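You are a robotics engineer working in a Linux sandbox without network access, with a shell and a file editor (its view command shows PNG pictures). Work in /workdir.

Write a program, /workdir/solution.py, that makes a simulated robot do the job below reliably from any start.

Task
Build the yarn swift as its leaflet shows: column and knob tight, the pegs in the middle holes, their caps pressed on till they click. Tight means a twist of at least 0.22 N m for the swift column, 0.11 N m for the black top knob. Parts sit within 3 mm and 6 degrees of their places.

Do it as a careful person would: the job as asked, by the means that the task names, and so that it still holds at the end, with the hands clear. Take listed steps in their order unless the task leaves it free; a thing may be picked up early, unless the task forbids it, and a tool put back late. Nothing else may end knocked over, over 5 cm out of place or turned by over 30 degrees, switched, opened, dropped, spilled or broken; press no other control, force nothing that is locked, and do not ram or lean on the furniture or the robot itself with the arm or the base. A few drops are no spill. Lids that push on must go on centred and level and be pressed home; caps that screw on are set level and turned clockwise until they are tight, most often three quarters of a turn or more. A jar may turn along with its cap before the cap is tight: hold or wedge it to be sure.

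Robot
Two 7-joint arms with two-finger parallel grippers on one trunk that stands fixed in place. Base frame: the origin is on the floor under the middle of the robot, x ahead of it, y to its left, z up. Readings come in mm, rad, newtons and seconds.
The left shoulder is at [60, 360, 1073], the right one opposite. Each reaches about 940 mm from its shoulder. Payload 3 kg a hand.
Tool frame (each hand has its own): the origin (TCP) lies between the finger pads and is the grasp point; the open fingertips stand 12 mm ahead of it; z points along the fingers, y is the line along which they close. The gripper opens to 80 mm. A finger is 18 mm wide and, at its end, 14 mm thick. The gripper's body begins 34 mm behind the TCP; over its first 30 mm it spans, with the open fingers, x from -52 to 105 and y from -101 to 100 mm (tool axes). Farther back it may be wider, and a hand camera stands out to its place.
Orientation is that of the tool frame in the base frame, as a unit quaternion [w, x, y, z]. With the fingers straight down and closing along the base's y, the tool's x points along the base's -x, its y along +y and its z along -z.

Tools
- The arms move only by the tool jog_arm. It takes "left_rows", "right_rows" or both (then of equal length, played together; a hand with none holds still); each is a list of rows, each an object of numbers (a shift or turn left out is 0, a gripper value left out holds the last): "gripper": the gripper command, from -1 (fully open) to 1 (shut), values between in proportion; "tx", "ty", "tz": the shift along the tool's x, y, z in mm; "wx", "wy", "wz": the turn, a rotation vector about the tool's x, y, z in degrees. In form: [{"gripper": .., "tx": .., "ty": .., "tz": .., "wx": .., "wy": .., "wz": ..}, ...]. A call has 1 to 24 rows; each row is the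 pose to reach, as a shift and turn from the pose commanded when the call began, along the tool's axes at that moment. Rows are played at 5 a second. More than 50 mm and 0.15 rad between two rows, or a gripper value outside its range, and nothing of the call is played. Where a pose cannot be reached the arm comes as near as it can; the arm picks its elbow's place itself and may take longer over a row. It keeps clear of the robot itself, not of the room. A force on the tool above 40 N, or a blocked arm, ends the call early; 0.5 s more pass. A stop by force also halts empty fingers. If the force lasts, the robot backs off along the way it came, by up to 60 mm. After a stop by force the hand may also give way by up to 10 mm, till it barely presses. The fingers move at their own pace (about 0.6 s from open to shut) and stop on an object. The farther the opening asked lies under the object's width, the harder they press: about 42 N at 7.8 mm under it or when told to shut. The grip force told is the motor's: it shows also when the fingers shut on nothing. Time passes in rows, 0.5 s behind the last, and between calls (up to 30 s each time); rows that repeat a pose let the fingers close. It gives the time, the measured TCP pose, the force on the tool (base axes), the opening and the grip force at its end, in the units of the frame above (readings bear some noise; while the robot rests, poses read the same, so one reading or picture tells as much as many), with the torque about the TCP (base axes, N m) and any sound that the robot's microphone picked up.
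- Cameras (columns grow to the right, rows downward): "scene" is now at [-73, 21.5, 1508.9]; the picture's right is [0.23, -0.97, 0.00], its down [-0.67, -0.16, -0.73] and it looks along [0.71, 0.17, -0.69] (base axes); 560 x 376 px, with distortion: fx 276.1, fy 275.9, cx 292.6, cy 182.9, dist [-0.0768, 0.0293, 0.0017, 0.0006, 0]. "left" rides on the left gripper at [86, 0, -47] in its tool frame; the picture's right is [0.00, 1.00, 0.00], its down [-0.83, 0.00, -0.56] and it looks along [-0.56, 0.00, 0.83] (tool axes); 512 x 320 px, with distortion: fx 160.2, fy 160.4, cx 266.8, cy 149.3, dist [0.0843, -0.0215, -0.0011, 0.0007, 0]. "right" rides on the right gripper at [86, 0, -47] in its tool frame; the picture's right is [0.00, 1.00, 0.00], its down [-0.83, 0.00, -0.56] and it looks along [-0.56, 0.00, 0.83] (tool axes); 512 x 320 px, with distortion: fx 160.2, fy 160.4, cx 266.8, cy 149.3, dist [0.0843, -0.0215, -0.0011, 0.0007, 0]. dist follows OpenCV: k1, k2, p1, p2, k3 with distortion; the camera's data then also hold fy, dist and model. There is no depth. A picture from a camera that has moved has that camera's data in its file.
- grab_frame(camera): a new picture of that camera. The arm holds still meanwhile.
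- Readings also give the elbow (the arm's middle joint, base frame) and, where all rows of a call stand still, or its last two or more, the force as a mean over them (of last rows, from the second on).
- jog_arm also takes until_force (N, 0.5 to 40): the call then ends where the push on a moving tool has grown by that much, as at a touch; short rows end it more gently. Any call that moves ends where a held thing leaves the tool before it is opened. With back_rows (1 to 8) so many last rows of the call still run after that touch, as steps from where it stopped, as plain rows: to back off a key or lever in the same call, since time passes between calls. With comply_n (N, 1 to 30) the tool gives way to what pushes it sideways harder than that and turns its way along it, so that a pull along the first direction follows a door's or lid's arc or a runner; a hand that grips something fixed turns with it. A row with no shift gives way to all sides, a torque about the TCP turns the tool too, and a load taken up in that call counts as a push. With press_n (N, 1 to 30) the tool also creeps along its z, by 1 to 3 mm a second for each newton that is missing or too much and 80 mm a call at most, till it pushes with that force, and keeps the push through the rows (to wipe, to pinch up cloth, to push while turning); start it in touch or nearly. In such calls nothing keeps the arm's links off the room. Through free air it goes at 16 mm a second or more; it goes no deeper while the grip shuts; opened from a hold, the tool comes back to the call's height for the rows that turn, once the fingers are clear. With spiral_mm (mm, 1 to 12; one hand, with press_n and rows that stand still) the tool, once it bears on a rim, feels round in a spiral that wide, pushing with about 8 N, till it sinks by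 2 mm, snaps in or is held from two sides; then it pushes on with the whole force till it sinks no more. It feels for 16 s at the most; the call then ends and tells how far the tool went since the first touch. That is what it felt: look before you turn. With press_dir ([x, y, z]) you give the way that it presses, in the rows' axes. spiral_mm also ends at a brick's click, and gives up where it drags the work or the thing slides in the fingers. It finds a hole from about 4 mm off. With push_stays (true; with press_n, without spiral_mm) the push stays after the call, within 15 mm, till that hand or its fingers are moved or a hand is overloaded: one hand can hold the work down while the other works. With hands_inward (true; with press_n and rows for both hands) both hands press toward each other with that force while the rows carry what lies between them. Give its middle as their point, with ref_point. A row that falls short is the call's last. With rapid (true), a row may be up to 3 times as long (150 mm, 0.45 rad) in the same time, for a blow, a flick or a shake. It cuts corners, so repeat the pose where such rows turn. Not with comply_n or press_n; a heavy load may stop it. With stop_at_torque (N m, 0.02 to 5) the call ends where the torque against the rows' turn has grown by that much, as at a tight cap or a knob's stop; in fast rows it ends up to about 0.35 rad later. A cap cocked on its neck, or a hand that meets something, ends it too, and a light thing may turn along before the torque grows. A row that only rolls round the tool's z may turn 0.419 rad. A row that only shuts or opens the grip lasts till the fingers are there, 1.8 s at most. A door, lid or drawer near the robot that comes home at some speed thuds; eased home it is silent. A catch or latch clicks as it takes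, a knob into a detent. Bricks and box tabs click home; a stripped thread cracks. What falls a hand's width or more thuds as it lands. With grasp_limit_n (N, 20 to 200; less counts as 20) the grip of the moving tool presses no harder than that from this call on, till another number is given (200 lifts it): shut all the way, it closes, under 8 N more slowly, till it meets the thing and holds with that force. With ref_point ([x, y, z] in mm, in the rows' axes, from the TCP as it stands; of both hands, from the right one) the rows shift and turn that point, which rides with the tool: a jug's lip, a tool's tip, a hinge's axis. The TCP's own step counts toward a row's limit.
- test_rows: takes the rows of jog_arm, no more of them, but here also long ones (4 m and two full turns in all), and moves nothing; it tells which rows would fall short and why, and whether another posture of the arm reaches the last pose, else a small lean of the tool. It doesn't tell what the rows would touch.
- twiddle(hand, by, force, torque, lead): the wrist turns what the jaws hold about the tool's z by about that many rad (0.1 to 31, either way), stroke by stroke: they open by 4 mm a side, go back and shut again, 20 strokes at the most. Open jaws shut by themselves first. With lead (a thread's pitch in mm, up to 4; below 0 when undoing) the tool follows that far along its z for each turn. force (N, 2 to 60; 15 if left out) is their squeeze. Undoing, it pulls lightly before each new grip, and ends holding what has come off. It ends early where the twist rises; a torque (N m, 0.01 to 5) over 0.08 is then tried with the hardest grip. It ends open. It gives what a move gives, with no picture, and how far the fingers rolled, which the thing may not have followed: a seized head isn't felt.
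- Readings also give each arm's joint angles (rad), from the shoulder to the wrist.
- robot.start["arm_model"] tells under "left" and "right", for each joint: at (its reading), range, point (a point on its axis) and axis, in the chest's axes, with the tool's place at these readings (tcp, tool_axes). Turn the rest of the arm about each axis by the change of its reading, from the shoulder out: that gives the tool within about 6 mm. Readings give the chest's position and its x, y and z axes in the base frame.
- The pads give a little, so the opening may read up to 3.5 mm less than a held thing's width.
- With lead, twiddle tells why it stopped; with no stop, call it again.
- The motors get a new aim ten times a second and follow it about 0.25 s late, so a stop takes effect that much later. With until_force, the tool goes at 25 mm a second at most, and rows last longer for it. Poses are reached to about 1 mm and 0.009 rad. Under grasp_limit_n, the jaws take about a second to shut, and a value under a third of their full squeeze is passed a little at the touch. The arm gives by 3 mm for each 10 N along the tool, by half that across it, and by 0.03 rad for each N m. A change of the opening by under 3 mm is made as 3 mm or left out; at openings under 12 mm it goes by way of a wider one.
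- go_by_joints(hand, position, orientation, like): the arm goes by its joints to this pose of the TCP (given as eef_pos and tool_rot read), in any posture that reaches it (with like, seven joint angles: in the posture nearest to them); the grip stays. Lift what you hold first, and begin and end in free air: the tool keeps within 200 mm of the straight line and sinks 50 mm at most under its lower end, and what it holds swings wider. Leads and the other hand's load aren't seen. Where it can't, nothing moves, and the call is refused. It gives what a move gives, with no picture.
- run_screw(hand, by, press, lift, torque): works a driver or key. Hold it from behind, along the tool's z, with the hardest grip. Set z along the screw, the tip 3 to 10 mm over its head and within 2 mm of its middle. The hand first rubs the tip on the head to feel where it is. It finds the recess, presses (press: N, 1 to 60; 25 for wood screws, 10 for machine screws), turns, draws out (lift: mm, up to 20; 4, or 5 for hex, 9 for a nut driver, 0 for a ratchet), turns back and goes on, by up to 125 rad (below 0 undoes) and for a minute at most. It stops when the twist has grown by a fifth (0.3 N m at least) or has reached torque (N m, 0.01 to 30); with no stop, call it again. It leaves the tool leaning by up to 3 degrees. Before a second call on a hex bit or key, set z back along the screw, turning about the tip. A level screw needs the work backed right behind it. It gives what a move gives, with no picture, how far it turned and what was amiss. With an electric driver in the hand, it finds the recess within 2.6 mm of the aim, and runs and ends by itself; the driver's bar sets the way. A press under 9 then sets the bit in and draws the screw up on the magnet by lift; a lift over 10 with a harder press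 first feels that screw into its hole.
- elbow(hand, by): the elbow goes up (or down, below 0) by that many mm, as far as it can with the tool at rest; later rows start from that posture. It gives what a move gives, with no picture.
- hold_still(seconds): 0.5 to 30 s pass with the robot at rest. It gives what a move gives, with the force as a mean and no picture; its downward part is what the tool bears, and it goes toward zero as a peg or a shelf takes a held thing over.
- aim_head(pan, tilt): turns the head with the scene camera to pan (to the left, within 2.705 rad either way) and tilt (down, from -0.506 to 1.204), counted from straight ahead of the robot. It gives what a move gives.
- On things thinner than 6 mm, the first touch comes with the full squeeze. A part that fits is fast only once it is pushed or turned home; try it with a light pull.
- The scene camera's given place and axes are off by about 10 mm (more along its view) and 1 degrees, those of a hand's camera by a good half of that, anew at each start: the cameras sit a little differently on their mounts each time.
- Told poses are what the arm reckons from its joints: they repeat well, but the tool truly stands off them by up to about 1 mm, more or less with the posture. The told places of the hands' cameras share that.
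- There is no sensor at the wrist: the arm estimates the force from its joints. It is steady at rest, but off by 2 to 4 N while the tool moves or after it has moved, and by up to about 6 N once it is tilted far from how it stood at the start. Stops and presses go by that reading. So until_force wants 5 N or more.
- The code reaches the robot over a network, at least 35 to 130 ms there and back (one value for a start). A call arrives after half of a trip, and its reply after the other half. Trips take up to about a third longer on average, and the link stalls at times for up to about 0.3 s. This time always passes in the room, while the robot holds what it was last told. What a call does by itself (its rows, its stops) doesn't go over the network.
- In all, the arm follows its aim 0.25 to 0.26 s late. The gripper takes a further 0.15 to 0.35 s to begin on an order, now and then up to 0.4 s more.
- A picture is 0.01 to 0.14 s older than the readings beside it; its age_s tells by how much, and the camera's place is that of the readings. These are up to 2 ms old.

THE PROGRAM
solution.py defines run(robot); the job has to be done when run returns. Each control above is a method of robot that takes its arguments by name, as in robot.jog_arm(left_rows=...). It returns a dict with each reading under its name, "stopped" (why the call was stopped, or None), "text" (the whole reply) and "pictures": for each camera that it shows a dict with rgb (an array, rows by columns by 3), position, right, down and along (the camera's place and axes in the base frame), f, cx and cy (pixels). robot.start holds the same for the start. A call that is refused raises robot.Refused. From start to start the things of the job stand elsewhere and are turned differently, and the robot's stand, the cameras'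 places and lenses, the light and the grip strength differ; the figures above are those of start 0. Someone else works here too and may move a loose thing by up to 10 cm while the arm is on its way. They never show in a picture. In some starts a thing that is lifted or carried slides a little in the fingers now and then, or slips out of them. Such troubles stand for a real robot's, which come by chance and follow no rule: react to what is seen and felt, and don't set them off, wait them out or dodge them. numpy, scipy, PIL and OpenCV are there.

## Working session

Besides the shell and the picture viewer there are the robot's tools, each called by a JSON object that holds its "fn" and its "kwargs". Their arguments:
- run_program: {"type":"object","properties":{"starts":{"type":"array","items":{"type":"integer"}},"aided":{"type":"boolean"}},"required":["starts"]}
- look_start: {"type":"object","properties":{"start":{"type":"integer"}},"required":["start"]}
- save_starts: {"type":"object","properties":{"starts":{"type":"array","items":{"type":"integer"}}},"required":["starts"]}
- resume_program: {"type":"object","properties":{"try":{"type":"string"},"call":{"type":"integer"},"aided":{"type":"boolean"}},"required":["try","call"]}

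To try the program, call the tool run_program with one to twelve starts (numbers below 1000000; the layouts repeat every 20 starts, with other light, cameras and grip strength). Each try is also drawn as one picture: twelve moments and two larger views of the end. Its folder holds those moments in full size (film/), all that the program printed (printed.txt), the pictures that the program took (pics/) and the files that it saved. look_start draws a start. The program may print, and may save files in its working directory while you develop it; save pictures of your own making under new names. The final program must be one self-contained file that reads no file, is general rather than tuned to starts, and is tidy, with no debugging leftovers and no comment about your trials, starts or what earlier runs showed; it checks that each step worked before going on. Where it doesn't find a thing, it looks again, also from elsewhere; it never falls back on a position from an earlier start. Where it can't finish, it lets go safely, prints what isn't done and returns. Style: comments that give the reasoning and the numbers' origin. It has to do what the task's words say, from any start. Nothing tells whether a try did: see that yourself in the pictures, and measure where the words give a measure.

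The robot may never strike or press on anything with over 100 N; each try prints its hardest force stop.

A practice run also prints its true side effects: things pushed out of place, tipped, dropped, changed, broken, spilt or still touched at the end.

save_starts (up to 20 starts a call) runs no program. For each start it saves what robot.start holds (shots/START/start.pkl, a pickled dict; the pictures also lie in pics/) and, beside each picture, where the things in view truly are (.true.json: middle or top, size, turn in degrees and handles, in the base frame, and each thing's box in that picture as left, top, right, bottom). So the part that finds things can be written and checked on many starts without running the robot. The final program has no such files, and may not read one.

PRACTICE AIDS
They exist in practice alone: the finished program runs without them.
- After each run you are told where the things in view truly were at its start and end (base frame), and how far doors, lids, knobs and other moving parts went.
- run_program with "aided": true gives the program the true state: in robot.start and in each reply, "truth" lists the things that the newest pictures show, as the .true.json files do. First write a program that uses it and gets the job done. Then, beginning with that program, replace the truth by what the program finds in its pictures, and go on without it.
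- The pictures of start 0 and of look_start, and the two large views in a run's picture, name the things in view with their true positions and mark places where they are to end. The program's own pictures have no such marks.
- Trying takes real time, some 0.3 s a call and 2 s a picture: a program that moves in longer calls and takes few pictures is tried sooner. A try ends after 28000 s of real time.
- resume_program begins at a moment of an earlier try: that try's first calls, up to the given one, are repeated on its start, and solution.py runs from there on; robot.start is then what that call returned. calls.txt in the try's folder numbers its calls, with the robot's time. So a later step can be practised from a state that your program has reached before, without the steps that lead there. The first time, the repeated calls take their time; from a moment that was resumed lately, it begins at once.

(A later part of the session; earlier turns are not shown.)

```bash
cd /workdir; cat src/l_skills.py
```

```text
# ---------------------------------------------------------------------------- handling parts

HIGH = 135.0       # an empty hand looks round from here, over any part that stands on the bench
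HOVER = 14.0       # over a part's first contact; this clears the spindle's thread, 9 long
BLOCKED = 1.3      # the arm gives 0.3 mm per N, so this lag behind the aim means about 4 N
TOUCH = 12.0       # N, well over the 6 N by which the arm's force reading can be off
# Heights over its seat where a part first meets the swift and where the fingers have it in.
# The arms rock 8 mm down under a peg or cap, so those show a miss only when taken deeper.
ENTRIES = {STUDDED_FOOT: (0, 0), CROSS_FOOT: (23, 11), COLUMN: (12, 5), RING: (31, 0.5),
           PALE_ARM: (25, 0.5), DARK_ARM: (20, 11), WASHER: (5, 0.5), KNOB: (9, 6),
           PEG: (12, -1), CAP: (8, -4)}
CIRCLES = [[radius * heading(k * math.pi / 4) for k in range(10)] for radius in (1, 1.7, 2.5)]


class Changed(Trouble):
    """Things don't lie as was planned for, but it is known how they do."""


def holding(hand, part_pose, near):
    """The tool's pose that puts its load at a pose, as near to another as symmetry allows."""
    tool = part_pose @ inv(hand.load.pose)
    turn = yaw_and_lean(near)[0] - yaw_and_lean(tool)[0]
    if hand.load.kind.is_bar:
        turn = round(turn / math.pi) * math.pi
    return swung(tool, part_pose[:3, 3], turn)


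class Handler(Survey):
    """Takes parts, moves them about the bench and sets them into their seats."""

    def __init__(self, robot):
        super().__init__(robot)
        self.swift = None
        self.forgotten = []    # things that are to be searched for, where they were last

    def loose(self):
        return [t for t in self.things if t.kind is not RACK and t not in self.swift.parts]

    def forget(self, thing):
        self.things.remove(thing)
        self.forgotten.append(Thing(thing.kind, thing.pose))
        thing.present = thing not in self.swift.parts

    def lost(self, thing):
        self.forget(thing)
        return Trouble(f"the {thing.kind.name} doesn't show where it should be")

    def fit_loose(self, views, thing, schedules):
        if thing.racked:
            pegs = [other for other in self.loose() if other.racked]
            rack = [other for other in self.things if other.kind is RACK]
            best_fit(views, [rack + pegs] + [[peg] for peg in pegs], self.scene(),
                     [LYING_FLAT] + [PLAY[PEG]] * len(pegs), schedules)
        else:
            nudge(views, thing, self.scene(), LYING_FLAT, schedules)
        return Evidence(views, thing, self.scene())

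    def refit(self, views, thing):
        """Corrects a loose thing's pose, or raises Trouble if it isn't there."""
        evidence = self.fit_loose(views, thing, (FROM_NEAR, FROM_AFAR, (16, 12, *FROM_AFAR)))
        if evidence.score < 0.15 and evidence.edges < 0.5:
            raise self.lost(thing)

    def refit_swift(self, views, *checked):
        """Corrects the swift's poses, and checks that it and these parts of it are there."""
        self.swift.fit(views, self.scene())
        found = {part: Evidence(views, part, self.scene()) for part in self.swift.built()}
        for part in checked:
            if found[part].denies():
                raise self.lost(part)
        if sum(evidence.seen * (evidence.edges - 0.3) for evidence in found.values()) < 0:
            raise Trouble("the swift doesn't show where it should be")

    def look_round(self, hand, target):
        """A picture, and a check that the other loose parts in it still lie where they did."""
        views = [self.look(hand)]
        for thing in self.loose():
            trial = Thing(thing.kind, thing.pose)
            scene = [other for other in self.scene() if other is not thing]
            nudge(views, trial, scene, LYING_FLAT / 2, [(3, 2)])
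            if thing is not target and Evidence(views, trial, scene).denies():
                raise self.lost(thing)
        return views

    def grasp(self, move):
        """Takes hold of the part of a move, looking twice on the way down."""
        hand, thing, kind, planned = move.hand, move.thing, move.thing.kind, move.start
        grip = inv(level_frame(thing, kind.grip_height)) @ planned
        hover = max(25, thing.top + 22 - planned[2, 3])
        self.go(hand, raised(planned, max(TABLE_Z + HIGH - planned[2, 3], hover + 20)),
                self.unseen_room(), move.opening)
        self.refit(self.look_round(hand, thing), thing)
        for last in (False, True):
            move.start = level_frame(thing, kind.grip_height) @ grip
            if apart(move.start, planned) > 3:
                raise Changed(f"the {kind.name} lies a little elsewhere")
            if not last:
                hand.move(raised(move.start, hover), step=25)
                self.refit([self.look(hand)], thing)
        if not hand.glide(move.start, 5, until_force=TOUCH):
            raise Trouble(f"the fingers met something at the {kind.name}")
        hand.grip()
        if not hand.holds(kind):
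            raise Trouble(f"the fingers closed to {hand.opening:.0f} mm on the {kind.name}")

    def take(self, move):
        hand, thing = move.hand, move.thing
        self.grasp(move)
        # The pads centre the part, and square it up unless it lies tilted by itself.
        held = thing.pose if thing.fallen else level_frame(thing, thing.kind.grip_height)
        in_hand = inv(move.start) @ held
        in_hand[:3, 3] = apply(inv(hand.pose), held[:3, 3]) * (1, 0, 1)
        hand.load = Thing(thing.kind, in_hand)
        self.things.remove(thing)
        self.look_at_load(hand, lifted=False)
        # Slowly at first: a peg has to come straight out of the rack.
        hand.move(raised(hand.aim, 20), step=7)

    def look_at_load(self, hand, lifted=True):
        """A picture, from which the load's pose in the fingers is corrected.  One camera hardly
        tells a shift along the pads from a slide down them.  So the shift is first measured
        while the part's height is known, and later pictures are searched for a slide alone."""
        kind = hand.load.kind
        if not hand.holds(kind):
            raise Trouble(f"the {kind.name} slipped out of the fingers")
        view = self.look(hand)
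        load, known = view.load[0], view.load[0].pose
        group = [Thing(kind, flat(*view.tool[:2, 3], yaw_of(view.tool), view.tool[2, 3]), False),
                 load]
        turns = np.array([0.2, 0.5, 0.5 * kind.is_bar]) * DEG
        if lifted:
            best_fit([view], [group], self.scene(), [0.15, 0.3, 1, *turns], [(3, 2, 1.5)],
                     [{load: raised(known, -slide)} for slide in (0, 2, 4, 6)])
            if abs(load.place[2] - known[2, 3]) < 1.5:
                load.pose = known
        adjust([view], [group], self.scene(), [1 if lifted else 3, 0.3, 0.15, *turns])
        hand.load.pose = inv(view.tool) @ load.pose
        return view

    def put_down(self, hand, thing):
        """Notes that the hand's load has become that thing."""
        hand.load, thing.present = None, True
        self.things.append(thing)

    def withdraw(self, hand, thing):
        """Lifts the open hand off a thing and looks back at it."""
        hand.move(drawn_in(hand, raised(hand.aim, max(35, thing.top + 22 - hand.aim[2, 3])), 1.0),
                  step=15)
        return [self.look(hand)]

    def set_down(self, move, anyhow=False):
        hand, target = move.hand, move.target
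        self.go(hand, raised(holding(hand, target.pose @ move.release, move.end), 24), self.room())
        self.look_at_load(hand)
        end = holding(hand, target.pose @ move.release, move.end)
        if target.racked:
            self.feel_in(hand, raised(end, 12), [2.5, 5], CIRCLES)
        hand.glide(raised(end, 0.3), 4, until_force=TOUCH)
        if hand.pose[2, 3] > end[2, 3] + 4 and not anyhow:
            raise Trouble(f"the {target.kind.name} met something on its way down")
        hand.grip(move.opening)
        self.put_down(hand, target)
        return self.withdraw(hand, target)

    def carry(self, move):
        self.take(move)
        views = self.set_down(move)
        if move.thing.fallen:
            self.forget(move.target)    # it may have toppled or rolled
        else:
            self.refit(views, move.target)

    def drag(self, move):
        hand, thing = move.hand, move.thing
        self.grasp(move)
        way = move.way()
        tools = raised(way @ inv(way[0]) @ move.start, 0.7)
        arrived = hand.play([*tools, tools[-1]])
        now = raised(hand.pose @ inv(move.start) @ way[0], -0.7)
        thing.pose = flat(*now[:2, 3], yaw_of(now))
        hand.grip(move.opening)
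        if not arrived:
            raise Trouble(f"the {thing.kind.name} met something as it was dragged")
        hand.retreat(70)
        self.refit([self.look(hand)], thing)

    def line_up(self, hand, seat, near):
        """Brings the load over its seat.  Returns the tool's pose at their first contact.  The
        load hides much of the seat, so that is seen from the side first; the last picture shows
        both, so that the camera's and the arm's own errors cancel."""
        def contact():
            entry = apply(seat.pose, (0, 0, ENTRIES[seat.kind][0]))
            return holding(hand, flat(*entry[:2], yaw_of(seat.pose), entry[2]), near)

        room = self.room()
        sides = raised(contact(), HOVER + 20) @ np.array([pose((0, y, 0)) for y in (50, -50, 0)])
        clear = room.clear(hand, sides, hand.opening, 3.0, 5.0, hand.load_points())
        self.go(hand, sides[clear | [False, False, True]][0], room)
        views = [self.look_at_load(hand)]
        self.refit_swift(views)
        hand.move(raised(contact(), HOVER + 20), raised(contact(), HOVER), step=15)
        views.append(self.look_at_load(hand))
        self.refit_swift(views)
        if tilt_of(seat.pose) > 7 * DEG:
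            raise Trouble(f"the seat of the {seat.kind.name} leans")
        return contact()

    def feel_in(self, hand, contact, depths, searches):
        """Lowers the load past its first contact.  Where it bears on a rim, it is led round
        under that light push till it drops in.  Returns whether it got down."""
        hand.move(raised(contact, 2), step=5)
        for depth in depths:
            goal = raised(contact, -depth)
            hand.glide(goal, 1.5)
            for search in searches:
                if hand.lag() > BLOCKED:
                    hand.play([shifted(goal, shift) for shift in search] + [goal] * 2)
            if hand.lag() > BLOCKED:
                return False
        return True

    def insert(self, hand, seat, near):
        """Sets the load into its seat, as far as the fingers take it.  A hole takes it from
        2 mm off; after a miss the aim is varied in the direction that the camera judges worst."""
        kind, depth = seat.kind, ENTRIES[seat.kind][0] - ENTRIES[seat.kind][1]
        for aside in (0, 2, -2, 0, 3.5, -3.5):
            contact = self.line_up(hand, seat, near) @ pose((aside, 0, 0))
            if kind in (PEG, CAP):
                # Circles would only spin the arms, and a search would drag a peg's top along.
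                out = unit((seat.place - self.swift.foot.place) * (1, 1, 0))
                depths, searches = [depth - 1], [np.outer((1, -1, 2, -2), out)] * (kind is PEG)
            else:
                depths, searches = [d for d in (2.5, 5, 7.5) if d < depth + 1], CIRCLES
            down = self.feel_in(hand, contact, depths, searches)
            if down:
                hand.glide(raised(contact, -depth), 4, until_force=TOUCH)
            if not hand.holds(kind):
                raise Trouble(f"the {kind.name} slipped out of the fingers")
            if down and hand.pose[2, 3] < contact[2, 3] - depth + 2.5:
                return
            hand.move(raised(contact, HOVER), step=5)
        raise Trouble(f"the {kind.name} didn't go onto its seat")
```

```bash
cd /workdir; cat src/m_build.py src/n_run.py
```

```text
# ---------------------------------------------------------------------------- the leaflet's steps

STROKE = 270 * DEG     # what is left of the last joint's range with room to spare at both ends
WIDE = 44.0            # an opening that clears the column's and the knob's rims by 5 a side
RIM_HEIGHT = 52.0      # here the palm is 6 short of pressing on the spindle: 80 + 6 - 34


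class Fitter(Handler):
    """Mounts the parts, and presses and screws them home."""

    def __init__(self, robot):
        super().__init__(robot)
        self.unfinished = []    # parts that are on the swift but not yet home

    def reach_for(self, poses, opening, *left_out, cost=0.0):
        """A hand that can take one of these poses, and the best one for it."""
        room = self.room(*left_out)
        for hand in self.busy_first():
            goal = room.best(hand, poses, opening, cost)
            if goal is not None:
                return hand, goal
        raise Trouble(f"no hand can get at the {left_out[0].kind.name}")

    def come_over(self, hand, goal, opening):
        """Brings the open hand to 24 mm over a pose at the swift."""
        goal = raised(goal, 24)
        if apart(hand.aim, goal) < 4:
            hand.move(raised(hand.aim, goal[2, 3] - hand.aim[2, 3]), step=10)
            if abs(hand.opening - opening) > 2:
                hand.grip(opening)
            hand.roll_to(goal)
        else:
            self.go(hand, goal, self.room(), opening)

    def sweep(self, hand, part, height):
        """The longest clockwise turn that the hand can make over a part: its first pose and its
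        angle."""
        poses = flat(*part.place[:2], 0, part.place[2]) @ TURNS @ tool_pose((0, 0, height), 0)
        poses = poses[np.argsort(-hand.side * hand.posture(poses).roll)]
        good = self.room(part).clear(hand, poses, WIDE)
        runs = [list(run) for ok, run in itertools.groupby(range(len(poses)), good.take) if ok]
        run = max(runs, key=len, default=[])
        if len(run) < 5:
            raise Trouble(f"there is no room to turn the {part.kind.name}")
        return poses[run[0]], min((len(run) - 1) * YAWS[1], STROKE)

    def wind_back(self, hand, part, height):
        """Brings the open fingers round a threaded part for a new stroke; returns its angle."""
        start, angle = self.sweep(hand, part, height)
        self.come_over(hand, start, WIDE)
        self.refit_swift([self.look(hand)])
        hand.move(shifted(start, (part.place - start[:3, 3]) * (1, 1, 0)), step=8)
        return angle

    def clutch(self, hand, part, width, limit):
        hand.grip(limit=limit)
        if not -4 < hand.opening - width < 2:
            raise Trouble(f"the fingers closed to {hand.opening:.0f} mm on the {part.kind.name}")

    def run_down(self, hand, part, angle):
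        """One stroke that screws the held part on, but leaves the last quarter turn."""
        pitch = THREADS[part.kind][0]
        advance = min(pitch * angle / math.tau, self.swift.rise[part.kind] - pitch / 4)
        self.swift.rise[part.kind] -= advance
        self.swift.settle()
        # A push of about 8 N makes the thread take, and keeps the feet from turning along.
        hand.glide(raised(hand.aim, -2.5), 2.5)
        hand.roll(math.tau * advance / pitch, advance)
        hand.grip(WIDE)

    def tighten_column(self, hand, column):
        """One stroke; returns whether the column is tight.  The bare feet would turn along too
        soon, so the palm presses on the spindle while the fingers hold the column's rim.  They
        slip on it at 0.23 to 0.37 N m, by the grip's strength, which spares the thread.  With
        its bias taken off, the arm's reading is good to 0.07 N m and tells that from free play."""
        angle, step, count = self.wind_back(hand, column, RIM_HEIGHT), 2 * DEG, 24
        if not hand.press(29, 10):
            raise Trouble("the palm doesn't meet the column's spindle")
        self.clutch(hand, column, 34, 35)
        hand.roll(angle - count * step, step=0.15)
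        twist = hand.mean_twist(step, count)
        hand.grip(WIDE)
        hand.move(raised(hand.aim, 20), step=5)
        hand.roll(-count * step)
        twist -= hand.mean_twist(step, count)
        print(f"The column takes a twist of {twist:.2f} N m.")
        return twist > 0.15

    def tighten_knob(self, hand, knob):
        """One stroke; returns whether the knob is tight.  It is turned by small steps till the
        feet follow, which takes about 0.27 N m through both threads."""
        def followed(views):
            self.refit_swift(views)
            return yaw_of(inv(self.swift.foot.pose) @ before) > 2.5 * DEG

        angle, step = self.wind_back(hand, knob, KNOB.grip_height), 8 * DEG
        before = self.swift.foot.pose
        self.clutch(hand, knob, KNOB.grip_width, 30)
        for _ in range(int(angle / step)):
            hand.roll(step, THREADS[KNOB][0] * step / math.tau)
            if followed([self.look(hand)]):
                break
        hand.grip(WIDE)
        return followed(self.withdraw(hand, knob))

    def screw_home(self, part):
        kind = part.kind
        hand, _ = self.reach_for(part.pose @ grips(kind), WIDE, part)
        while self.swift.rise[kind] > 0.3 * THREADS[kind][0]:
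            angle = self.wind_back(hand, part, kind.grip_height)
            self.clutch(hand, part, kind.grip_width, 20)
            self.run_down(hand, part, angle)
        self.swift.rise[kind] = 0.0
        self.swift.settle()
        tighten = self.tighten_column if kind is COLUMN else self.tighten_knob
        if not any(tighten(hand, part) for _ in range(6)):
            raise Trouble(f"the {kind.name} doesn't get tight")

    def press_flush(self, bar):
        """A lapping bar was let go half way down, and may have caught and tilted.  The wide open
        fingers, one on each half of it, push it level and flush, and shift it to and fro if it
        still catches."""
        poses = bar.pose @ TURNS[6::12] @ tool_pose((0, 0, bar.kind.size[2] + 13), 0)
        hand, flush = self.reach_for(poses, 80, bar)
        self.come_over(hand, flush, 80)
        for _ in range(5):
            hand.glide(raised(flush, -4.5), 3, until_force=TOUCH)
            if hand.pose[2, 3] < flush[2, 3] + 0.5:
                return
            caught = raised(flush, hand.pose[2, 3] - 4 - flush[2, 3])
            hand.play([caught @ pose((0, y, 0)) for y in (0, 2, 2, -2, -2, 0, 0)])
        raise Trouble(f"the {bar.kind.name} doesn't go flush")

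    def click_on(self, hand, cap):
        """Pushes the held cap down till it snaps, at 14 to 18 N.  The arms rock down by 9 mm
        under that and must be level again when the fingers open, or the peg is thrown up."""
        hand.press(26, 12)
        self.swift.settle()
        rest = holding(hand, cap.pose, hand.aim)
        hand.glide(raised(rest, min(hand.pose[2, 3] + 9 - rest[2, 3], 0)), 2)

    def press_cap(self, cap):
        """Presses a cap that hasn't clicked with the shut fingers' tips."""
        self.swift.settle()
        poses = cap.pose @ TURNS @ tool_pose((0, 0, CAP.size[2] + 12 + 10), 0)
        hand, over = self.reach_for(poses, 0, cap)
        self.come_over(hand, over, 0)
        hand.move(over, step=8)
        pressed = hand.press(27, 10 + 14)
        hand.glide(raised(over, 2), 1.5)
        if not pressed:
            raise Trouble("the fingers found nothing to press at a cap")

    def swing_back(self, hand):
        """Turns the arms back into place by the peg or cap that the hand holds."""
        askew, centre = self.swift.askew(), self.swift.foot.place
        angles = np.linspace(0, -askew, 2 + int(abs(askew) / (2 * DEG)))
        way = [pose(swung(hand.aim, centre, angle)[:3, 3], hand.aim[:3, :3]) for angle in angles]
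        room = self.room(*self.swift.built())
        if abs(askew) > 2 * DEG and room.clear(hand, np.array(way), hand.opening + 16).all():
            hand.move(*way[1:])
            arm = self.swift.part(PALE_ARM)
            put(self.swift.poses_if(arm, swung(arm.pose, centre, -askew)))

    def set_straight(self, peg):
        """Shuts the fingers round where a peg should stand, which rights it if it is wedged, and
        turns the arms back by it."""
        lean, riders = unit(peg.pose[:3, 2] * (1, 1, 0)), self.swift.with_riders(peg)
        top = [part for part in riders if part.present][-1]
        self.swift.settle()
        poses = top.pose @ grips(top.kind)
        hand, goal = self.reach_for(poses, 76, *riders, cost=8 * np.abs(poses[:, :3, 0] @ lean))
        self.go(hand, raised(goal, 45), self.room(), 76)
        if not hand.glide(goal, 5, until_force=TOUCH):
            raise Trouble("the fingers met something at a peg")
        self.clutch(hand, top, top.kind.grip_width, 20)
        self.swing_back(hand)
        hand.grip(top.kind.grip_width + 16)

    def mount(self, move):
        hand, seat, kind = move.hand, move.target, move.thing.kind
        near, angle = self.sweep(hand, seat, kind.grip_height) if kind in THREADS else (move.end, 0)
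        self.take(move)
        if kind is STUDDED_FOOT:
            return self.refit_swift(self.set_down(move), seat)
        clicks = hand.clicks
        self.insert(hand, seat, near)
        if kind is CAP and hand.clicks == clicks:
            self.click_on(hand, seat)
        self.put_down(hand, seat)
        if kind in (CROSS_FOOT, DARK_ARM, *THREADS) or kind is CAP and hand.clicks == clicks:
            self.unfinished.append(seat)
        if kind in THREADS:
            self.swift.rise[kind] = math.prod(THREADS[kind])
            return self.run_down(hand, seat, angle)
        if kind in (PEG, CAP):
            self.swing_back(hand)
        hand.grip(move.opening)
        if seat not in self.unfinished:
            self.refit_swift(self.withdraw(hand, seat), seat)

    def finish(self, part):
        """Whatever it takes to get a part home that is on its seat."""
        work = {CROSS_FOOT: self.press_flush, DARK_ARM: self.press_flush, COLUMN: self.screw_home,
                KNOB: self.screw_home, PEG: self.set_straight, CAP: self.press_cap}.get(part.kind)
        if work and part.present:
            work(part)
            self.refit_swift(self.withdraw(self.busy, part), part)
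        self.unfinished.remove(part)


# ---------------------------------------------------------------------------- the whole job

MOST_STEPS, MOST_TROUBLES = 120, 14    # a job that goes smoothly takes about 30 steps


class Builder(Fitter):
    """Decides on each next step, and takes stock anew after any trouble."""

    def __init__(self, robot):
        super().__init__(robot)
        self.move = None         # the one under way
        self.unsure = False      # whether things may no longer be where they are thought to be
        self.straightened = []   # pegs, once for each time
        self.done = False

    def prepare(self):
        self.survey()
        rack = [thing for thing in self.things if thing.kind is RACK]
        loose = [thing for thing in self.things if thing.kind is not RACK]
        self.swift = Swift(choose_site(self.bench, self.hands, rack, loose))

    def next_move(self):
        self.swift.settle()
        loose, seats = self.loose(), self.swift.empty_seats()
        if all(thing.kind is not seats[0].kind for thing in loose):
            raise Trouble(f"the {seats[0].kind.name} is nowhere to be seen")
        fixed = [thing for thing in self.things if thing not in loose]
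        for _ in range(2):
            move = Plan(self.bench, self.hands, fixed, loose, seats).next_move()
            if move:
                return move
            for hand in self.hands:
                hand.mishaps.clear()
        raise Trouble(f"no hand can get the {seats[0].kind.name} to its seat")

    def make(self, move):
        self.move = move
        try:
            {"mount": self.mount, "carry": self.carry, "drag": self.drag}[move.how](move)
        except Changed:
            pass
        except Trouble:
            move.hand.mishaps += [move.start, move.end]
            raise

    def straighten(self, pegs):
        """Puts one of these pegs down for setting straight, unless that was done thrice."""
        peg = min(pegs, key=self.straightened.count, default=None)
        if peg is not None and self.straightened.count(peg) < 3:
            self.straightened.append(peg)
            self.unfinished.append(peg)

    def inspect(self):
        """The last look, from all round."""
        swift = self.swift
        self.refit_swift(self.look_near(swift.foot.place), *swift.outermost())
        pegs = [part for part in swift.parts if part.kind is PEG]
        self.straighten(swift.leaning or pegs * (abs(swift.askew()) > 3.5 * DEG))
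        self.done = not self.unfinished

    def free_hand(self):
        """Puts back what the hand still holds, and lifts it clear of whatever has happened."""
        hand, move = self.busy, self.move
        if hand is None:
            return
        if hand.error(hand.aim) > 15:
            hand.aim = hand.pose.copy()
        if hand.load and hand.holds(hand.load.kind):
            hand.retreat(40)
            self.set_down(replace(move, target=move.thing, end=move.start, release=np.eye(4)), True)
        else:
            self.forgotten += [move.thing] if hand.load else []
            hand.load = None
            hand.grip(min(hand.opening + 10, 80))
        hand.retreat(max(TABLE_Z + 200 - hand.aim[2, 3], 0))

    def check_swift(self, views):
        swift, foot = self.swift, self.swift.foot
        swift.fit(views, self.scene())
        if Evidence(views, foot, self.scene()).denies() and len(swift.built()) > 1:
            starts = [swift.poses_if(foot, guess.pose @ turn) for turn in TURNS[:7:6]
                      for guess in guesses(views, self.bench, STUDDED_FOOT, 3)]
            best_fit(views, [swift.parts], self.scene(), LYING_FLAT, [FROM_AFAR], [{}, *starts])
            swift.fit(views, self.scene())
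        for part in swift.outermost():
            if Evidence(views, part, self.scene()).denies():
                self.forget(part)

    def seek(self, views, kind):
        """Searches for a part that may lie anyhow, and looks closely at the likeliest place."""
        empty = self.swift.empty_seats()
        seats = [seat for seat in empty if seat.kind is kind is empty[0].kind is not STUDDED_FOOT]
        hints = [raised(seat.pose, height) for seat in seats for height in (0, *ENTRIES[kind])]
        hints += [thing.pose for thing in self.forgotten if thing.kind is kind]
        guess, _ = find_fallen(views, self.bench, kind, self.scene(), hints)
        if guess is None:
            return
        self.things.append(guess)    # the hand has to keep clear of it meanwhile
        try:
            views += self.look_near(guess.middle)
        finally:
            self.things.remove(guess)
        thing, evidence = find_fallen(views, self.bench, kind, self.scene(), hints + [guess.pose])
        if evidence.score < 0.25 or evidence.seen < 12:
            return
        for seat in seats:
            off = inv(seat.pose) @ thing.pose
            height = max(ENTRIES[kind][1], 0) + (7.5 if kind is PEG else 2.5)
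            if math.hypot(*off[:2, 3]) < 4 and -3 < off[2, 3] < height and tilt_of(off) < 0.35:
                if kind is PALE_ARM:
                    put(self.swift.poses_if(seat, seat.pose @ flat(0, 0, yaw_of(off), 0)))
                seat.present = True
                self.things.append(seat)
                self.unfinished += [seat] * (seat not in self.unfinished)
                return
        if not thing.racked:
            tidy_pose(thing)
            nudge(nearest_views(views, thing), thing, self.scene())
        self.things.append(thing)

    def take_stock(self):
        """Looks the bench over, and searches for whatever isn't where it was."""
        views = [view for hand in self.busy_first() for view in self.overview(hand)]
        if self.swift.built():
            self.check_swift(views)
        for thing in self.loose():
            evidence = self.fit_loose(nearest_views(views, thing), thing, [FROM_NEAR])
            if evidence.seen > 8 and evidence.score < 0.2:
                self.forget(thing)
        for more in self.more_views():
            views += more
            for kind in self.missing(KIT):
                self.seek(views, kind)
            if not self.missing(KIT):
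                break
        self.forgotten = []

    def step(self):
        if self.unsure or self.forgotten:
            self.free_hand()
            if self.swift:
                self.take_stock()
            self.unsure = False
        elif self.swift is None:
            self.prepare()
        elif self.unfinished:
            self.finish(self.unfinished[0])
        elif self.swift.empty_seats():
            self.make(self.next_move())
            self.straighten(self.swift.leaning)
        else:
            self.inspect()

    def build(self):
        troubles = 0
        for _ in range(MOST_STEPS):
            try:
                self.step()
            except (Trouble, self.robot.Refused) as trouble:
                print(f"Trouble: {trouble}.")
                troubles, self.unsure = troubles + 1, True
            if self.done or troubles > MOST_TROUBLES:
                return

    def leave(self):
        """Takes the hands away, empty."""
        try:
            if not self.done:
                self.free_hand()
            self.park(self.busy and self.unseen_room())
        except (Trouble, self.robot.Refused) as trouble:
            print(f"The hand could not be taken all the way back: {trouble}.")

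    def report(self):
        if self.swift is None:
            return "Not done: the swift wasn't begun."
        swift = self.swift
        faults = [f"the {part.kind.name} isn't on" for part in swift.empty_seats()]
        faults += [f"the {part.kind.name} isn't home" for part in self.unfinished]
        faults += ["a peg leans"] * len(swift.leaning)
        if self.done and not faults:
            return "The yarn swift is built."
        return "Not done: " + ("; ".join(faults) or "the last check") + "."


def run(robot):
    builder = Builder(robot)
    try:
        builder.build()
    finally:
        builder.leave()
        print(builder.report())
```

```bash
cd /workdir; cat dev/drive.py; cat dev/sum.sh; cat dev/t_run.py; cat dev/ed.py; cat dev/vt.py
```

```text
# dev driver: runs the real Builder with logging, state dumps and truth comparisons
import resource,sys,os,time,pickle,traceback,io
sys.path.insert(0,'/workdir/dev')
from vt import *
import sol
from rec import Rec
from xlib import print
KINDS={k.name:k for k in [*KN.values(),RACK,LEAFLET,BENCH,UNSEEN]}
class P(pickle.Pickler):
    def persistent_id(s,o):
        if isinstance(o,Kind): return o.name
        if isinstance(o,Rec): return 'robot'
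def dump(o,f): 
    with open(f,'wb') as h: P(h).dump(o)
def undump(f,r=None):
    class U(pickle.Unpickler):
        def persistent_load(s,i): return r if i=='robot' else KINDS[i]
    return U(open(f,'rb')).load()
def f1(v): return '['+' '.join('%.1f'%x for x in v)+']'
def truth_of(r,kind,place):
    T=[t for t in r.truth or [] if KN.get(t['name'].split()[0]) is kind]
    if not T: return None
    t=min(T,key=lambda t:math.dist(t['centre'][:2],place[:2]))
    return t
def cmp(r,th):
    t=truth_of(r,th.kind,th.place)
    if t is None: return th.kind.name[:5]+' -'
    c=apply(th.pose,(0,0,th.kind.size[2]/2))
    s='%s d%s'%(th.kind.name[:5],f1([c[0]-t['centre'][0],c[1]-t['centre'][1],th.place[2]-t['foot_top_z'][0]]))
    if th.kind.is_bar: s+=' y%.1f'%(wrap(yaw_of(th.pose)-t['yaw']*DEG,math.pi)/DEG)
    if t['tilt'] or tilt_of(th.pose)>DEG: s+=' t%.0f/%s'%(tilt_of(th.pose)/DEG,t['tilt'])
    return s
def show(B,m):
    f=lambda p:'%d,%d'%tuple((inv(B.frame)@p)[:2,3])
    return '%s %s %s t%d %s>%s'%(m.hand.name[0],m.how,m.thing.kind.name,round(180-tilt_of(m.start)/DEG),f(m.thing.pose),f(m.target.pose))
def wrapm(cls,name,before=None,after=None):
    f=getattr(cls,name)
    def g(s,*a,**k):
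        if before: before(s,*a,**k)
        out=f(s,*a,**k)
        if after: after(s,out,*a,**k)
        return out
    setattr(cls,name,g)
VERB=set()
def tilted(r): return [(t['name'],t['centre'],t['tilt']) for t in r.all.values() if t['tilt']>3]
def instrument(r):
    sol.print=print
    for n in ('mount','carry','drag'): wrapm(Builder,n,before=lambda s,m:print('#%d t=%.0f'%(r.n,r.last['time_s']),show(s.bench,m)))
    wrapm(Builder,'finish',before=lambda s,p:print('#%d t=%.0f finish'%(r.n,r.last['time_s']),p.kind.name))
    def sup(s,v,t):
        e=Evidence(v,t,s.scene()); return '%.2f*%.2f/%d'%(e.edges,e.colour,e.seen)
    wrapm(Builder,'refit',after=lambda s,o,v,t,*a:'fit' in VERB and print('   refit',cmp(r,t),sup(s,v,t)))
    wrapm(Builder,'refit_swift',after=lambda s,o,v,*k:'fit' in VERB and print('   swift',' '.join(cmp(r,t)+' '+sup(s,v,t) for t in (k or s.swift.built()[:1]+s.swift.built()[1:][-2:])),'LEANING' if s.swift.leaning else ''))
    def lal(s,v,h,**k):
        t=v.load[0]; 'fit' in VERB and print('   load',cmp(r,t),'in hand',f1(h.load.pose[:3,3]),sup(s,[v],t))
    wrapm(Builder,'look_at_load',after=lal)
    def lu(s,c,h,seat,near):
        b=s.swift.bearer[seat]; v=Thing(h.load.kind,h.pose@h.load.pose)
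        a,t=truth_of(r,v.kind,v.place),truth_of(r,(b if b.kind in(PEG,PALE_ARM,DARK_ARM,STUDDED_FOOT) and seat.kind is not DARK_ARM else s.swift.part(COLUMN)).kind,b.place)
        if a and t:
            goal=np.array(t['centre'][:2])
            if seat.kind is PEG:
                d=heading(t['yaw']*DEG)[:2]; goal=goal+115*d*np.sign(d@(seat.place[:2]-goal))
            e=np.r_[np.array(a['centre'][:2])+(c[:2,3]-h.pose[:2,3])-goal,0]
            print('   aim error (tool xy)',f1((e@c[:3,:3])[:2]),'tilts',a['tilt'],t['tilt'],'seat tilt %.1f'%(tilt_of(seat.pose)/DEG))
    wrapm(Builder,'line_up',after=lu)
    wrapm(Hand,'glide',after=lambda s,o,g,st,**k:'feel' in VERB and (s.load or s.opening<18 or s.lag()>1) and print('     glide z %.1f lag %.1f F%s op %.1f'%(s.pose[2,3]-745,s.lag(),f1(s.force),s.opening),(s.stopped or '')[:30]))
    wrapm(Builder,'feel_in',before=lambda s,*a:setattr(s,'_n',r.n),after=lambda s,o,h,c,d,se:print('   feel_in',o,'searches',r.n-s._n-1-len(d)))
    wrapm(Hand,'mean_twist',after=lambda s,o,*a:print('     mean twist %.3f gf %.0f'%(o,r.last[s.name+'_grip_force'])))
    wrapm(Builder,'tighten_knob',before=lambda s,*a:setattr(s,'_n',r.n),after=lambda s,o,h,k:print('   knob',o,'steps',(r.n-s._n-10)//2,cmp(r,k),cmp(r,s.swift.foot),'feet %.1f askew %.1f'%(yaw_of(inv(s.swift.site)@s.swift.foot.pose)/DEG,s.swift.askew()/DEG)))
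    wrapm(Hand,'press',after=lambda s,o,*a:print('     pressed',o,f1(s.force),'z %.1f'%(s.pose[2,3]-745),s.stopped or ''))
    def snd(s,o,*a,**k):
        L=[l for l in r.last['text'].split('\n') if 'heard' in l or 'left the' in l or 'slid' in l or 'slip' in l]
        if L or (s.stopped and 'as much as' not in s.stopped): print('     !#%d'%r.n,(s.stopped or '')[:90],[l[:40] for l in L],'z %.0f op %.1f'%(s.pose[2,3]-745,s.opening))
    wrapm(Hand,'send',after=snd)
    wrapm(Builder,'prepare',after=lambda B,o:print('prepared cpu %.0f'%time.process_time(),len(B.things),'things; site',f1([*(inv(B.bench.frame)@B.swift.site)[:2,3],yaw_of(inv(B.bench.frame)@B.swift.site)/DEG])))
    def sk(B,o,v,kind):
        t=B.things[-1]; print('   #%d seek'%r.n,kind.name,'->',len(B.things)>B._c and (cmp(r,t),f1(apply(inv(B.bench.frame),t.middle)),'fallen' if t.fallen else '',t in B.swift.parts,sup(B,nearest_views(v,t),t)))
    wrapm(Builder,'seek',before=lambda B,*a:setattr(B,'_c',len(B.things)),after=sk)
    wrapm(Builder,'take_stock',after=lambda B,o:print('   #%d stock; missing'%r.n,[k.name for k in B.missing(KIT)],'| tilted:',tilted(r)))
    wrapm(Builder,'inspect',after=lambda B,o:print('   inspected askew %.1f'%(B.swift.askew()/DEG),[cmp(r,p) for p in B.swift.parts if p.kind is PEG]))
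    step=Builder.step
    def st(B):
        dump((B,r.n),'state_%d.pkl'%r.n)
        try: step(B)
        except Exception as e:
            print('#%d TROUBLE'%r.n,repr(e)[:150],'@',[f.name for f in traceback.extract_tb(e.__traceback__) if f.name not in('g','st')][1:]); dump((B,r.n),'trouble_%d.pkl'%r.n)
            if not isinstance(e,Trouble): print(traceback.format_exc()[-900:])
            raise
    Builder.step=st
def dropper(r,drops):
    """opens the fingers in the middle of a loaded move; drops = list of (kind name, nth take of that kind, fraction)"""
    takes={}; wrapm(Builder,'take',after=lambda B,o,m:takes.__setitem__(m.thing.kind.name,takes.get(m.thing.kind.name,0)+1))
    send=Hand.send
    def s2(h,rows,**o):
        for d in drops:
            far=math.hypot(rows[-1].get('tx',0),rows[-1].get('ty',0))
            if h.load and h.load.kind.name==d[0] and takes.get(d[0])==d[1] and far>55 and len(rows)>3:
                drops.remove(d); k=int(d[2]*(len(rows)-3)); rows=[dict(x) for x in rows[:k+4]]; rows[k]['gripper']=1-(h.load.kind.grip_width+8)/40
                send(h,rows,**o); print('   DROP',d,'z %.0f'%(h.pose[2,3]-745)); h.stopped='dropped for the test'; return
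        send(h,rows,**o)
    Hand.send=s2
def drive(robot,verb=(),drops=None,troubles=6,until=None):
    r=Rec(robot); VERB.update(verb); instrument(r); sol.MOST_TROUBLES=troubles
    if drops: dropper(r,drops)
    if until:
        step=Builder.step
        def st(B):
            step(B); B.done=B.done or until(B)
        Builder.step=st
    try: sol.run(r)
    except Exception: print('#%d'%r.n,traceback.format_exc()[-600:])
    print('END #%d t=%.0f cpu %.0f mem %d'%(r.n,r.last['time_s'],time.process_time(),resource.getrusage(0).ru_maxrss//1024))
def resume(robot,state,verb=()):
    r=Rec(robot); VERB.update(verb); instrument(r); B,r.n=undump(state,r)
    for h in B.hands:
        aim=h.aim; h.read(robot.start)
        if h.error(aim)>15: h.aim=h.pose.copy()
    return r,B
def tru(r,h,*names):
    h.look()
    for t in r.truth:
        if any(n in t['name'] for n in names): print('    T',t['name'],t['centre'],t['yaw'],t['tilt'],t['foot_top_z'])
for d in /workdir/runs/$1_start*; do echo "== ${d##*/}"; grep -E "TROUBLE|END|Error|DROP|Not done|is built|seek|${2:-xxxx}" $d/out.txt | cut -c1-${3:-170} | uniq | head -${4:-14}; done
from drive import *
import glob,builtins
print=builtins.print
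def rundir(s): return sorted(glob.glob(f'/workdir/runs/*{s}*'))[-1]
def state(s,n='fail'): return undump(rundir(s)+f'/state_{n}.pkl')[0]
def entries(s):
    f=open(rundir(s)+'/log.pkl','rb')
    while True:
        try: yield pickle.load(f)
        except EOFError: return
def views(s,B,ns):
    out=[]
    for tag,c,d,last in entries(s):
        if tag in ns:
            h=H(c).read(last); h.mount=B.hands[HANDS.index(c)].mount; v=View(d['pictures'][c],h).balance(B.bench); v.truth=d.get('truth'); v.n=tag; out.append(v)
    return out
def piclist(s): return [(t,c) for t,c,_,_ in entries(s)]
def sub(p,*pairs):
    p='/workdir/src/'+p; s=open(p).read()
    for a,b in zip(pairs[::2],pairs[1::2]):
        assert s.count(a)==1,(p,a,s.count(a))
        s=s.replace(a,b)
    open(p,'w').write(s)
def between(p,start,end,new):
    p='/workdir/src/'+p; s=open(p).read(); a=s.index(start); b=s.index(end,a+1) if end else len(s)
    open(p,'w').write(s[:a]+new+s[b:])
# vision test helpers
import sys,time,pickle
sys.path.insert(0,'/workdir/dev')
from sol import *
np.set_printoptions(precision=2,suppress=True,linewidth=170)
KN={'studded':STUDDED_FOOT,'cross':CROSS_FOOT,'white':RING,'brass':WASHER,'pale':PALE_ARM,'dark':DARK_ARM,'skein':PEG,'swift':COLUMN,'black':KNOB,'green':CAP}
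class H:
    def __init__(s,name): s.name=name; s.mount=NOMINAL_MOUNT.copy(); s.load=None
    def read(s,d):
        h=s.name; q=d[h+'_tool_rot']; s.pose=pose(d[h+'_eef_pos'],Rotation.from_quat([*q[1:],q[0]]).as_matrix()); s.opening=d[h+'_opening']; return s
def load(f):
    Hs={h:H(h) for h in HANDS}; V=[]; S=[]
    for tag,c,d,last in pickle.load(open(f,'rb')):
        if tag=='start':
            S=[View(d['pictures']['scene'])]+[View(d['pictures'][h],Hs[h].read(d)) for h in HANDS]; S[0].truth=d.get('truth'); continue
        v=View(d['pictures'][c],None if c=='scene' else Hs[c].read(last)); v.tag=tag; v.truth=d.get('truth'); V.append(v)
    return Hs,S,V
def true_things(*truths):
    out=[]
    for T in truths:
        for t in T or []:
            k=KN.get(t['name'].split()[0])
            if k is None: continue
            p=flat(*t['centre'][:2],t['yaw']*DEG,t['foot_top_z'][0])
            if not any(o.kind is k and apart(o.pose,p)<6 for o in out): out.append(Thing(k,p))
    return out
def rack_of(things):
    P=np.array([t.place for t in things if t.kind is PEG]); d=P[P[:,0].argmax()]-P[P[:,0].argmin()]
    return Thing(RACK,flat(*P.mean(0)[:2],math.atan2(d[1],d[0])))
def draw(v,things,scene=None,k=3,box=None):
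    im=cv2.resize(v.rgb.clip(0,255).astype(np.uint8),None,fx=k,fy=k,interpolation=cv2.INTER_CUBIC)
    for t in things:
        o=Outline(v,t,scene or things)
        for p,n in zip(o.uv,o.normal):
            q=((p+.5)*k-.5).round().astype(int); im[q[1],q[0]]=(0,255,255)
            if k>4: cv2.circle(im,tuple(q.tolist()),1,(0,255,255),-1); r=(q+n*4).round().astype(int); cv2.circle(im,tuple(r.tolist()),0,(255,0,255),-1)
    return im
def save(name,ims,cols):
    h=max(i.shape[0] for i in ims); w=max(i.shape[1] for i in ims); W=np.zeros((h*-(-len(ims)//cols),w*cols,3),np.uint8)
    for k,i in enumerate(ims): W[k//cols*h:k//cols*h+i.shape[0],k%cols*w:k%cols*w+i.shape[1]]=i
    cv2.imwrite('/workdir/view/'+name,W[...,::-1])
FLAT=np.array([5,5,0,0,0,3*DEG])
def mount_err(h): return np.r_[h.mount[:3,3]-NOMINAL_MOUNT[:3,3],rotvec(inv(NOMINAL_MOUNT)@h.mount)/DEG]
```

```bash
cd /workdir; ls runs/036_start174 | head -30; grep -n "" runs/036_start174/out.txt | cut -c1-190 | sed -n 1,90p
```

```text
calls.txt
film
film.png
log.pkl
out.txt
pics
printed.txt
solution.py
state_0.pkl
state_120.pkl
state_140.pkl
state_161.pkl
state_175.pkl
state_193.pkl
state_204.pkl
state_219.pkl
state_230.pkl
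state_246.pkl
state_258.pkl
state_274.pkl
state_286.pkl
state_303.pkl
state_36.pkl
state_49.pkl
state_60.pkl
state_78.pkl
state_93.pkl
trouble_175.pkl
trouble_204.pkl
trouble_230.pkl
1:prepared cpu 36 17 things; site [180.0 300.0 60.0]
2:#36 t=68 l drag studded foot t0 224,213>210,290
3:   refit studd d[-0.5 0.4 0.0] y0.1 0.70*0.86/116
4:   refit studd d[0.0 0.6 0.0] y0.1 0.65*0.84/167
5:   refit studd d[-0.4 -0.1 0.0] y0.1 0.66*0.85/137
6:#49 t=118 l drag dark arm t0 282,611>270,590
7:   refit dark  d[-0.1 -0.2 0.0] y0.2 0.74*0.91/124
8:   refit dark  d[0.5 -0.1 0.0] y0.1 0.74*0.89/134
9:   refit dark  d[-0.1 0.0 0.0] y0.2 0.73*0.91/140
10:#60 t=136 l carry brass washer t0 74,435>109,450
11:   refit brass d[0.7 0.7 0.0] 0.65*0.88/37
12:   refit brass d[-0.0 0.0 0.0] 0.73*0.60/61
13:   load brass d[-0.3 -0.3 0.0] in hand [3.8 0.1 12.2] 0.67*0.48/51
14:   load brass d[-0.0 -0.5 0.4] in hand [3.8 0.1 12.2] 0.82*0.54/51
15:     glide z 12.8 lag 0.3 F[-1.9 -0.3 -0.6] op 22.8 
16:   refit brass d[0.0 -0.0 0.0] 0.72*0.69/58
17:#78 t=161 r carry green cap t10 328,66>49,450
18:   refit green d[-0.5 0.3 0.0] 0.62*0.88/32
19:   refit green d[0.8 -0.4 0.0] 0.57*0.74/59
20:   load green d[-1.3 0.2 0.0] in hand [-4.9 0.2 13.4] 0.40*0.62/38
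21:     !#93 stopped in row 5: the held thing left the tool; the commanded pose is now the ['heard: thud', 'stopped in row 5: the held '] z 182 op 0.0
22:#93 TROUBLE Trouble('the right hand was stopped: stopped in row 5: the held thing left the tool; ') @ ['make', 'carry', 'set_down', 'go', 'move']
23:Trouble: the right hand was stopped: stopped in row 5: the held thing left the tool; .
24:     glide z 200.7 lag 0.7 F[-0.9 1.6 -0.6] op 10.0 
25:   #120 seek green cap -> ('green d[-0.9 0.8 0.0]', '[371.5 113.3 9.0]', '', False, '0.66*0.93/142')
26:   #120 stock; missing [] | tilted: []
27:#120 t=242 l mount studded foot t0 209,290>180,299
28:   refit studd d[-0.1 0.3 0.0] y0.1 0.74*0.85/108
29:   refit studd d[0.1 0.1 -0.0] y0.1 0.67*0.84/158
30:   load studd d[0.5 -0.4 0.1] y0.1 in hand [-0.2 0.3 15.0] 0.70*0.77/161
31:   load studd d[-0.1 -0.4 0.8] y0.5 in hand [-0.4 0.2 14.9] 0.74*0.79/160
32:     glide z 15.1 lag -0.1 F[-0.7 -1.3 -0.2] op 35.5 
33:   swift studd d[-0.3 -0.0 0.2] y-0.2 0.69*0.78/159 
34:#140 t=282 l mount cross foot t0 48,273>179,301
35:   refit cross d[-0.2 0.1 0.0] y0.4 0.80*0.92/79
36:   refit cross d[0.1 0.1 0.0] y0.5 0.78*0.91/121
37:   load cross d[0.5 -0.3 0.2] y0.5 in hand [-0.5 0.2 23.9] 0.73*0.80/122
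38:   load cross d[0.5 0.9 1.5] y-0.5 in hand [-0.6 0.2 23.9] 0.70*0.74/121
39:   swift studd d[0.4 -0.2 0.3] y-0.1 0.68*0.81/101 
40:   load cross d[-0.2 1.3 0.1] y-0.2 in hand [-0.3 0.2 28.8] 0.74*0.80/120
41:   swift studd d[0.3 0.1 0.4] y-0.2 0.69*0.86/182 
42:   aim error (tool xy) [-1.1 -0.9] tilts 0 0 seat tilt 0.0
43:     glide z 49.6 lag -0.0 F[-1.0 -1.8 -0.5] op 35.5 
44:     glide z 47.2 lag 0.1 F[-0.5 -1.6 -0.6] op 35.5 
45:     glide z 44.5 lag -0.1 F[-0.5 -1.3 -0.3] op 35.5 
46:   feel_in True searches 0
47:     glide z 39.9 lag -0.2 F[-0.8 -0.6 -1.2] op 35.5 
48:#161 t=311 finish cross foot
49:#175 TROUBLE Trouble("the cross foot doesn't go flush") @ ['finish', 'press_flush']
50:Trouble: the cross foot doesn't go flush.
51:   #193 stock; missing [] | tilted: [('cross foot', [696.0, 126.0, 763.0], 9)]
52:#193 t=362 finish cross foot
53:     glide z 41.6 lag 9.0 F[-7.3 -3.9 16.3] op 80.1 
54:     glide z 41.6 lag 9.0 F[-6.0 -4.0 16.8] op 80.1 
55:#204 TROUBLE Trouble("the cross foot doesn't go flush") @ ['finish', 'press_flush']
56:Trouble: the cross foot doesn't go flush.
57:   #219 stock; missing [] | tilted: [('cross foot', [697.0, 127.0, 763.0], 9)]
58:#219 t=416 finish cross foot
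59:     glide z 42.1 lag 9.7 F[-9.8 0.4 19.3] op 79.7 
60:     glide z 42.1 lag 9.7 F[-7.1 -0.1 18.3] op 79.7 
61:#230 TROUBLE Trouble("the cross foot doesn't go flush") @ ['finish', 'press_flush']
62:Trouble: the cross foot doesn't go flush.
63:   #246 stock; missing [] | tilted: [('cross foot', [697.0, 127.0, 763.0], 9)]
64:#246 t=474 finish cross foot
65:     glide z 42.0 lag 9.6 F[-5.6 0.6 17.0] op 79.9 
66:     glide z 41.9 lag 9.5 F[-5.4 -0.6 16.9] op 79.7 
67:     glide z 41.9 lag 9.5 F[-5.2 -0.6 18.1] op 79.7 
68:#258 TROUBLE Trouble("the cross foot doesn't go flush") @ ['finish', 'press_flush']
69:Trouble: the cross foot doesn't go flush.
70:   #274 stock; missing [] | tilted: [('cross foot', [698.0, 127.0, 763.0], 9)]
71:#274 t=540 finish cross foot
72:     glide z 41.9 lag 9.4 F[-7.5 -0.3 19.0] op 79.7 
73:     glide z 41.9 lag 9.4 F[-7.8 -0.2 18.4] op 79.7 
74:#286 TROUBLE Trouble("the cross foot doesn't go flush") @ ['finish', 'press_flush']
75:Trouble: the cross foot doesn't go flush.
76:   #303 stock; missing [] | tilted: [('cross foot', [698.0, 127.0, 763.0], 9)]
77:#303 t=604 finish cross foot
78:     glide z 42.0 lag 9.1 F[-5.5 -1.3 17.9] op 79.9 
79:     glide z 41.9 lag 9.0 F[-6.0 -0.8 18.1] op 79.7 
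80:     glide z 41.9 lag 9.0 F[-5.3 -0.6 18.0] op 79.7 
81:#316 TROUBLE Trouble("the cross foot doesn't go flush") @ ['finish', 'press_flush']
82:Trouble: the cross foot doesn't go flush.
83:Not done: the column isn't on; the white ring isn't on; the pale arm isn't on; the dark arm isn't on; the brass washer isn't on; the black knob isn't on; the peg isn't on; the peg isn't o
84:END #319 t=650 cpu 113 mem 237
```

```bash
cd /workdir; sed -n 155,206p runs/036_start174/calls.txt | cut -c1-230; ls runs/036_start174/pics | sed -n 60,100p | tr '\n' ' '; ls runs/036_start174/film
```

```text
155 302.5 s grab_frame
156 304.2 s jog_arm
157 306.0 s jog_arm
158 307.4 s jog_arm
159 308.8 s jog_arm
160 310.2 s jog_arm
161 311.4 s jog_arm
162 312.6 s jog_arm
163 313.8 s jog_arm
164 315.2 s jog_arm
165 316.1 s jog_arm
166 318.6 s jog_arm
167 320.6 s jog_arm
168 322.0 s jog_arm
169 324.1 s jog_arm
170 325.5 s jog_arm
171 327.5 s jog_arm
172 328.9 s jog_arm
173 330.9 s jog_arm
174 332.4 s jog_arm
175 334.4 s jog_arm
176 335.2 s jog_arm
177 339.1 s jog_arm
178 340.2 s elbow
179 344.0 s jog_arm
180 345.0 s jog_arm
181 345.1 s grab_frame
182 347.4 s jog_arm
183 347.5 s grab_frame
184 349.6 s jog_arm
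185 349.7 s grab_frame
186 353.2 s jog_arm
187 357.0 s jog_arm
188 358.0 s jog_arm
189 358.1 s grab_frame
190 360.3 s jog_arm
191 360.4 s grab_frame
192 362.3 s jog_arm
193 362.4 s grab_frame
194 374.2 s jog_arm
195 377.0 s jog_arm
196 379.0 s jog_arm
197 380.5 s jog_arm
198 382.5 s jog_arm
199 383.9 s jog_arm
200 385.9 s jog_arm
201 387.3 s jog_arm
202 389.3 s jog_arm
203 390.8 s jog_arm
204 392.8 s jog_arm
205 393.6 s jog_arm
206 397.4 s jog_arm
105_right.png 107_right.json 107_right.png 110_right.json 110_right.png 118_right.json 118_right.png 120_right.json 120_right.png 123_right.json 123_right.png 127_left.json 127_left.png 130_left.json 130_left.png 132_left.json 132_left.png 137_right.json 137_right.png 139_right.json 139_right.png 141_right.json 141_right.png 144_right.json 144_right.png 151_left.json 151_left.png 154_left.json 154_left.png 157_left.json 157_left.png 162_left.json 162_left.png 167_left.json 167_left.png 171_left.json 171_left.png 173_left.json 173_left.png 177_left.json 177_left.png 00_0s.png
01_29s.png
02_57s.png
03_106s.png
04_143s.png
05_178s.png
06_209s.png
07_266s.png
08_329s.png
09_428s.png
10_552s.png
11_650s.png
```

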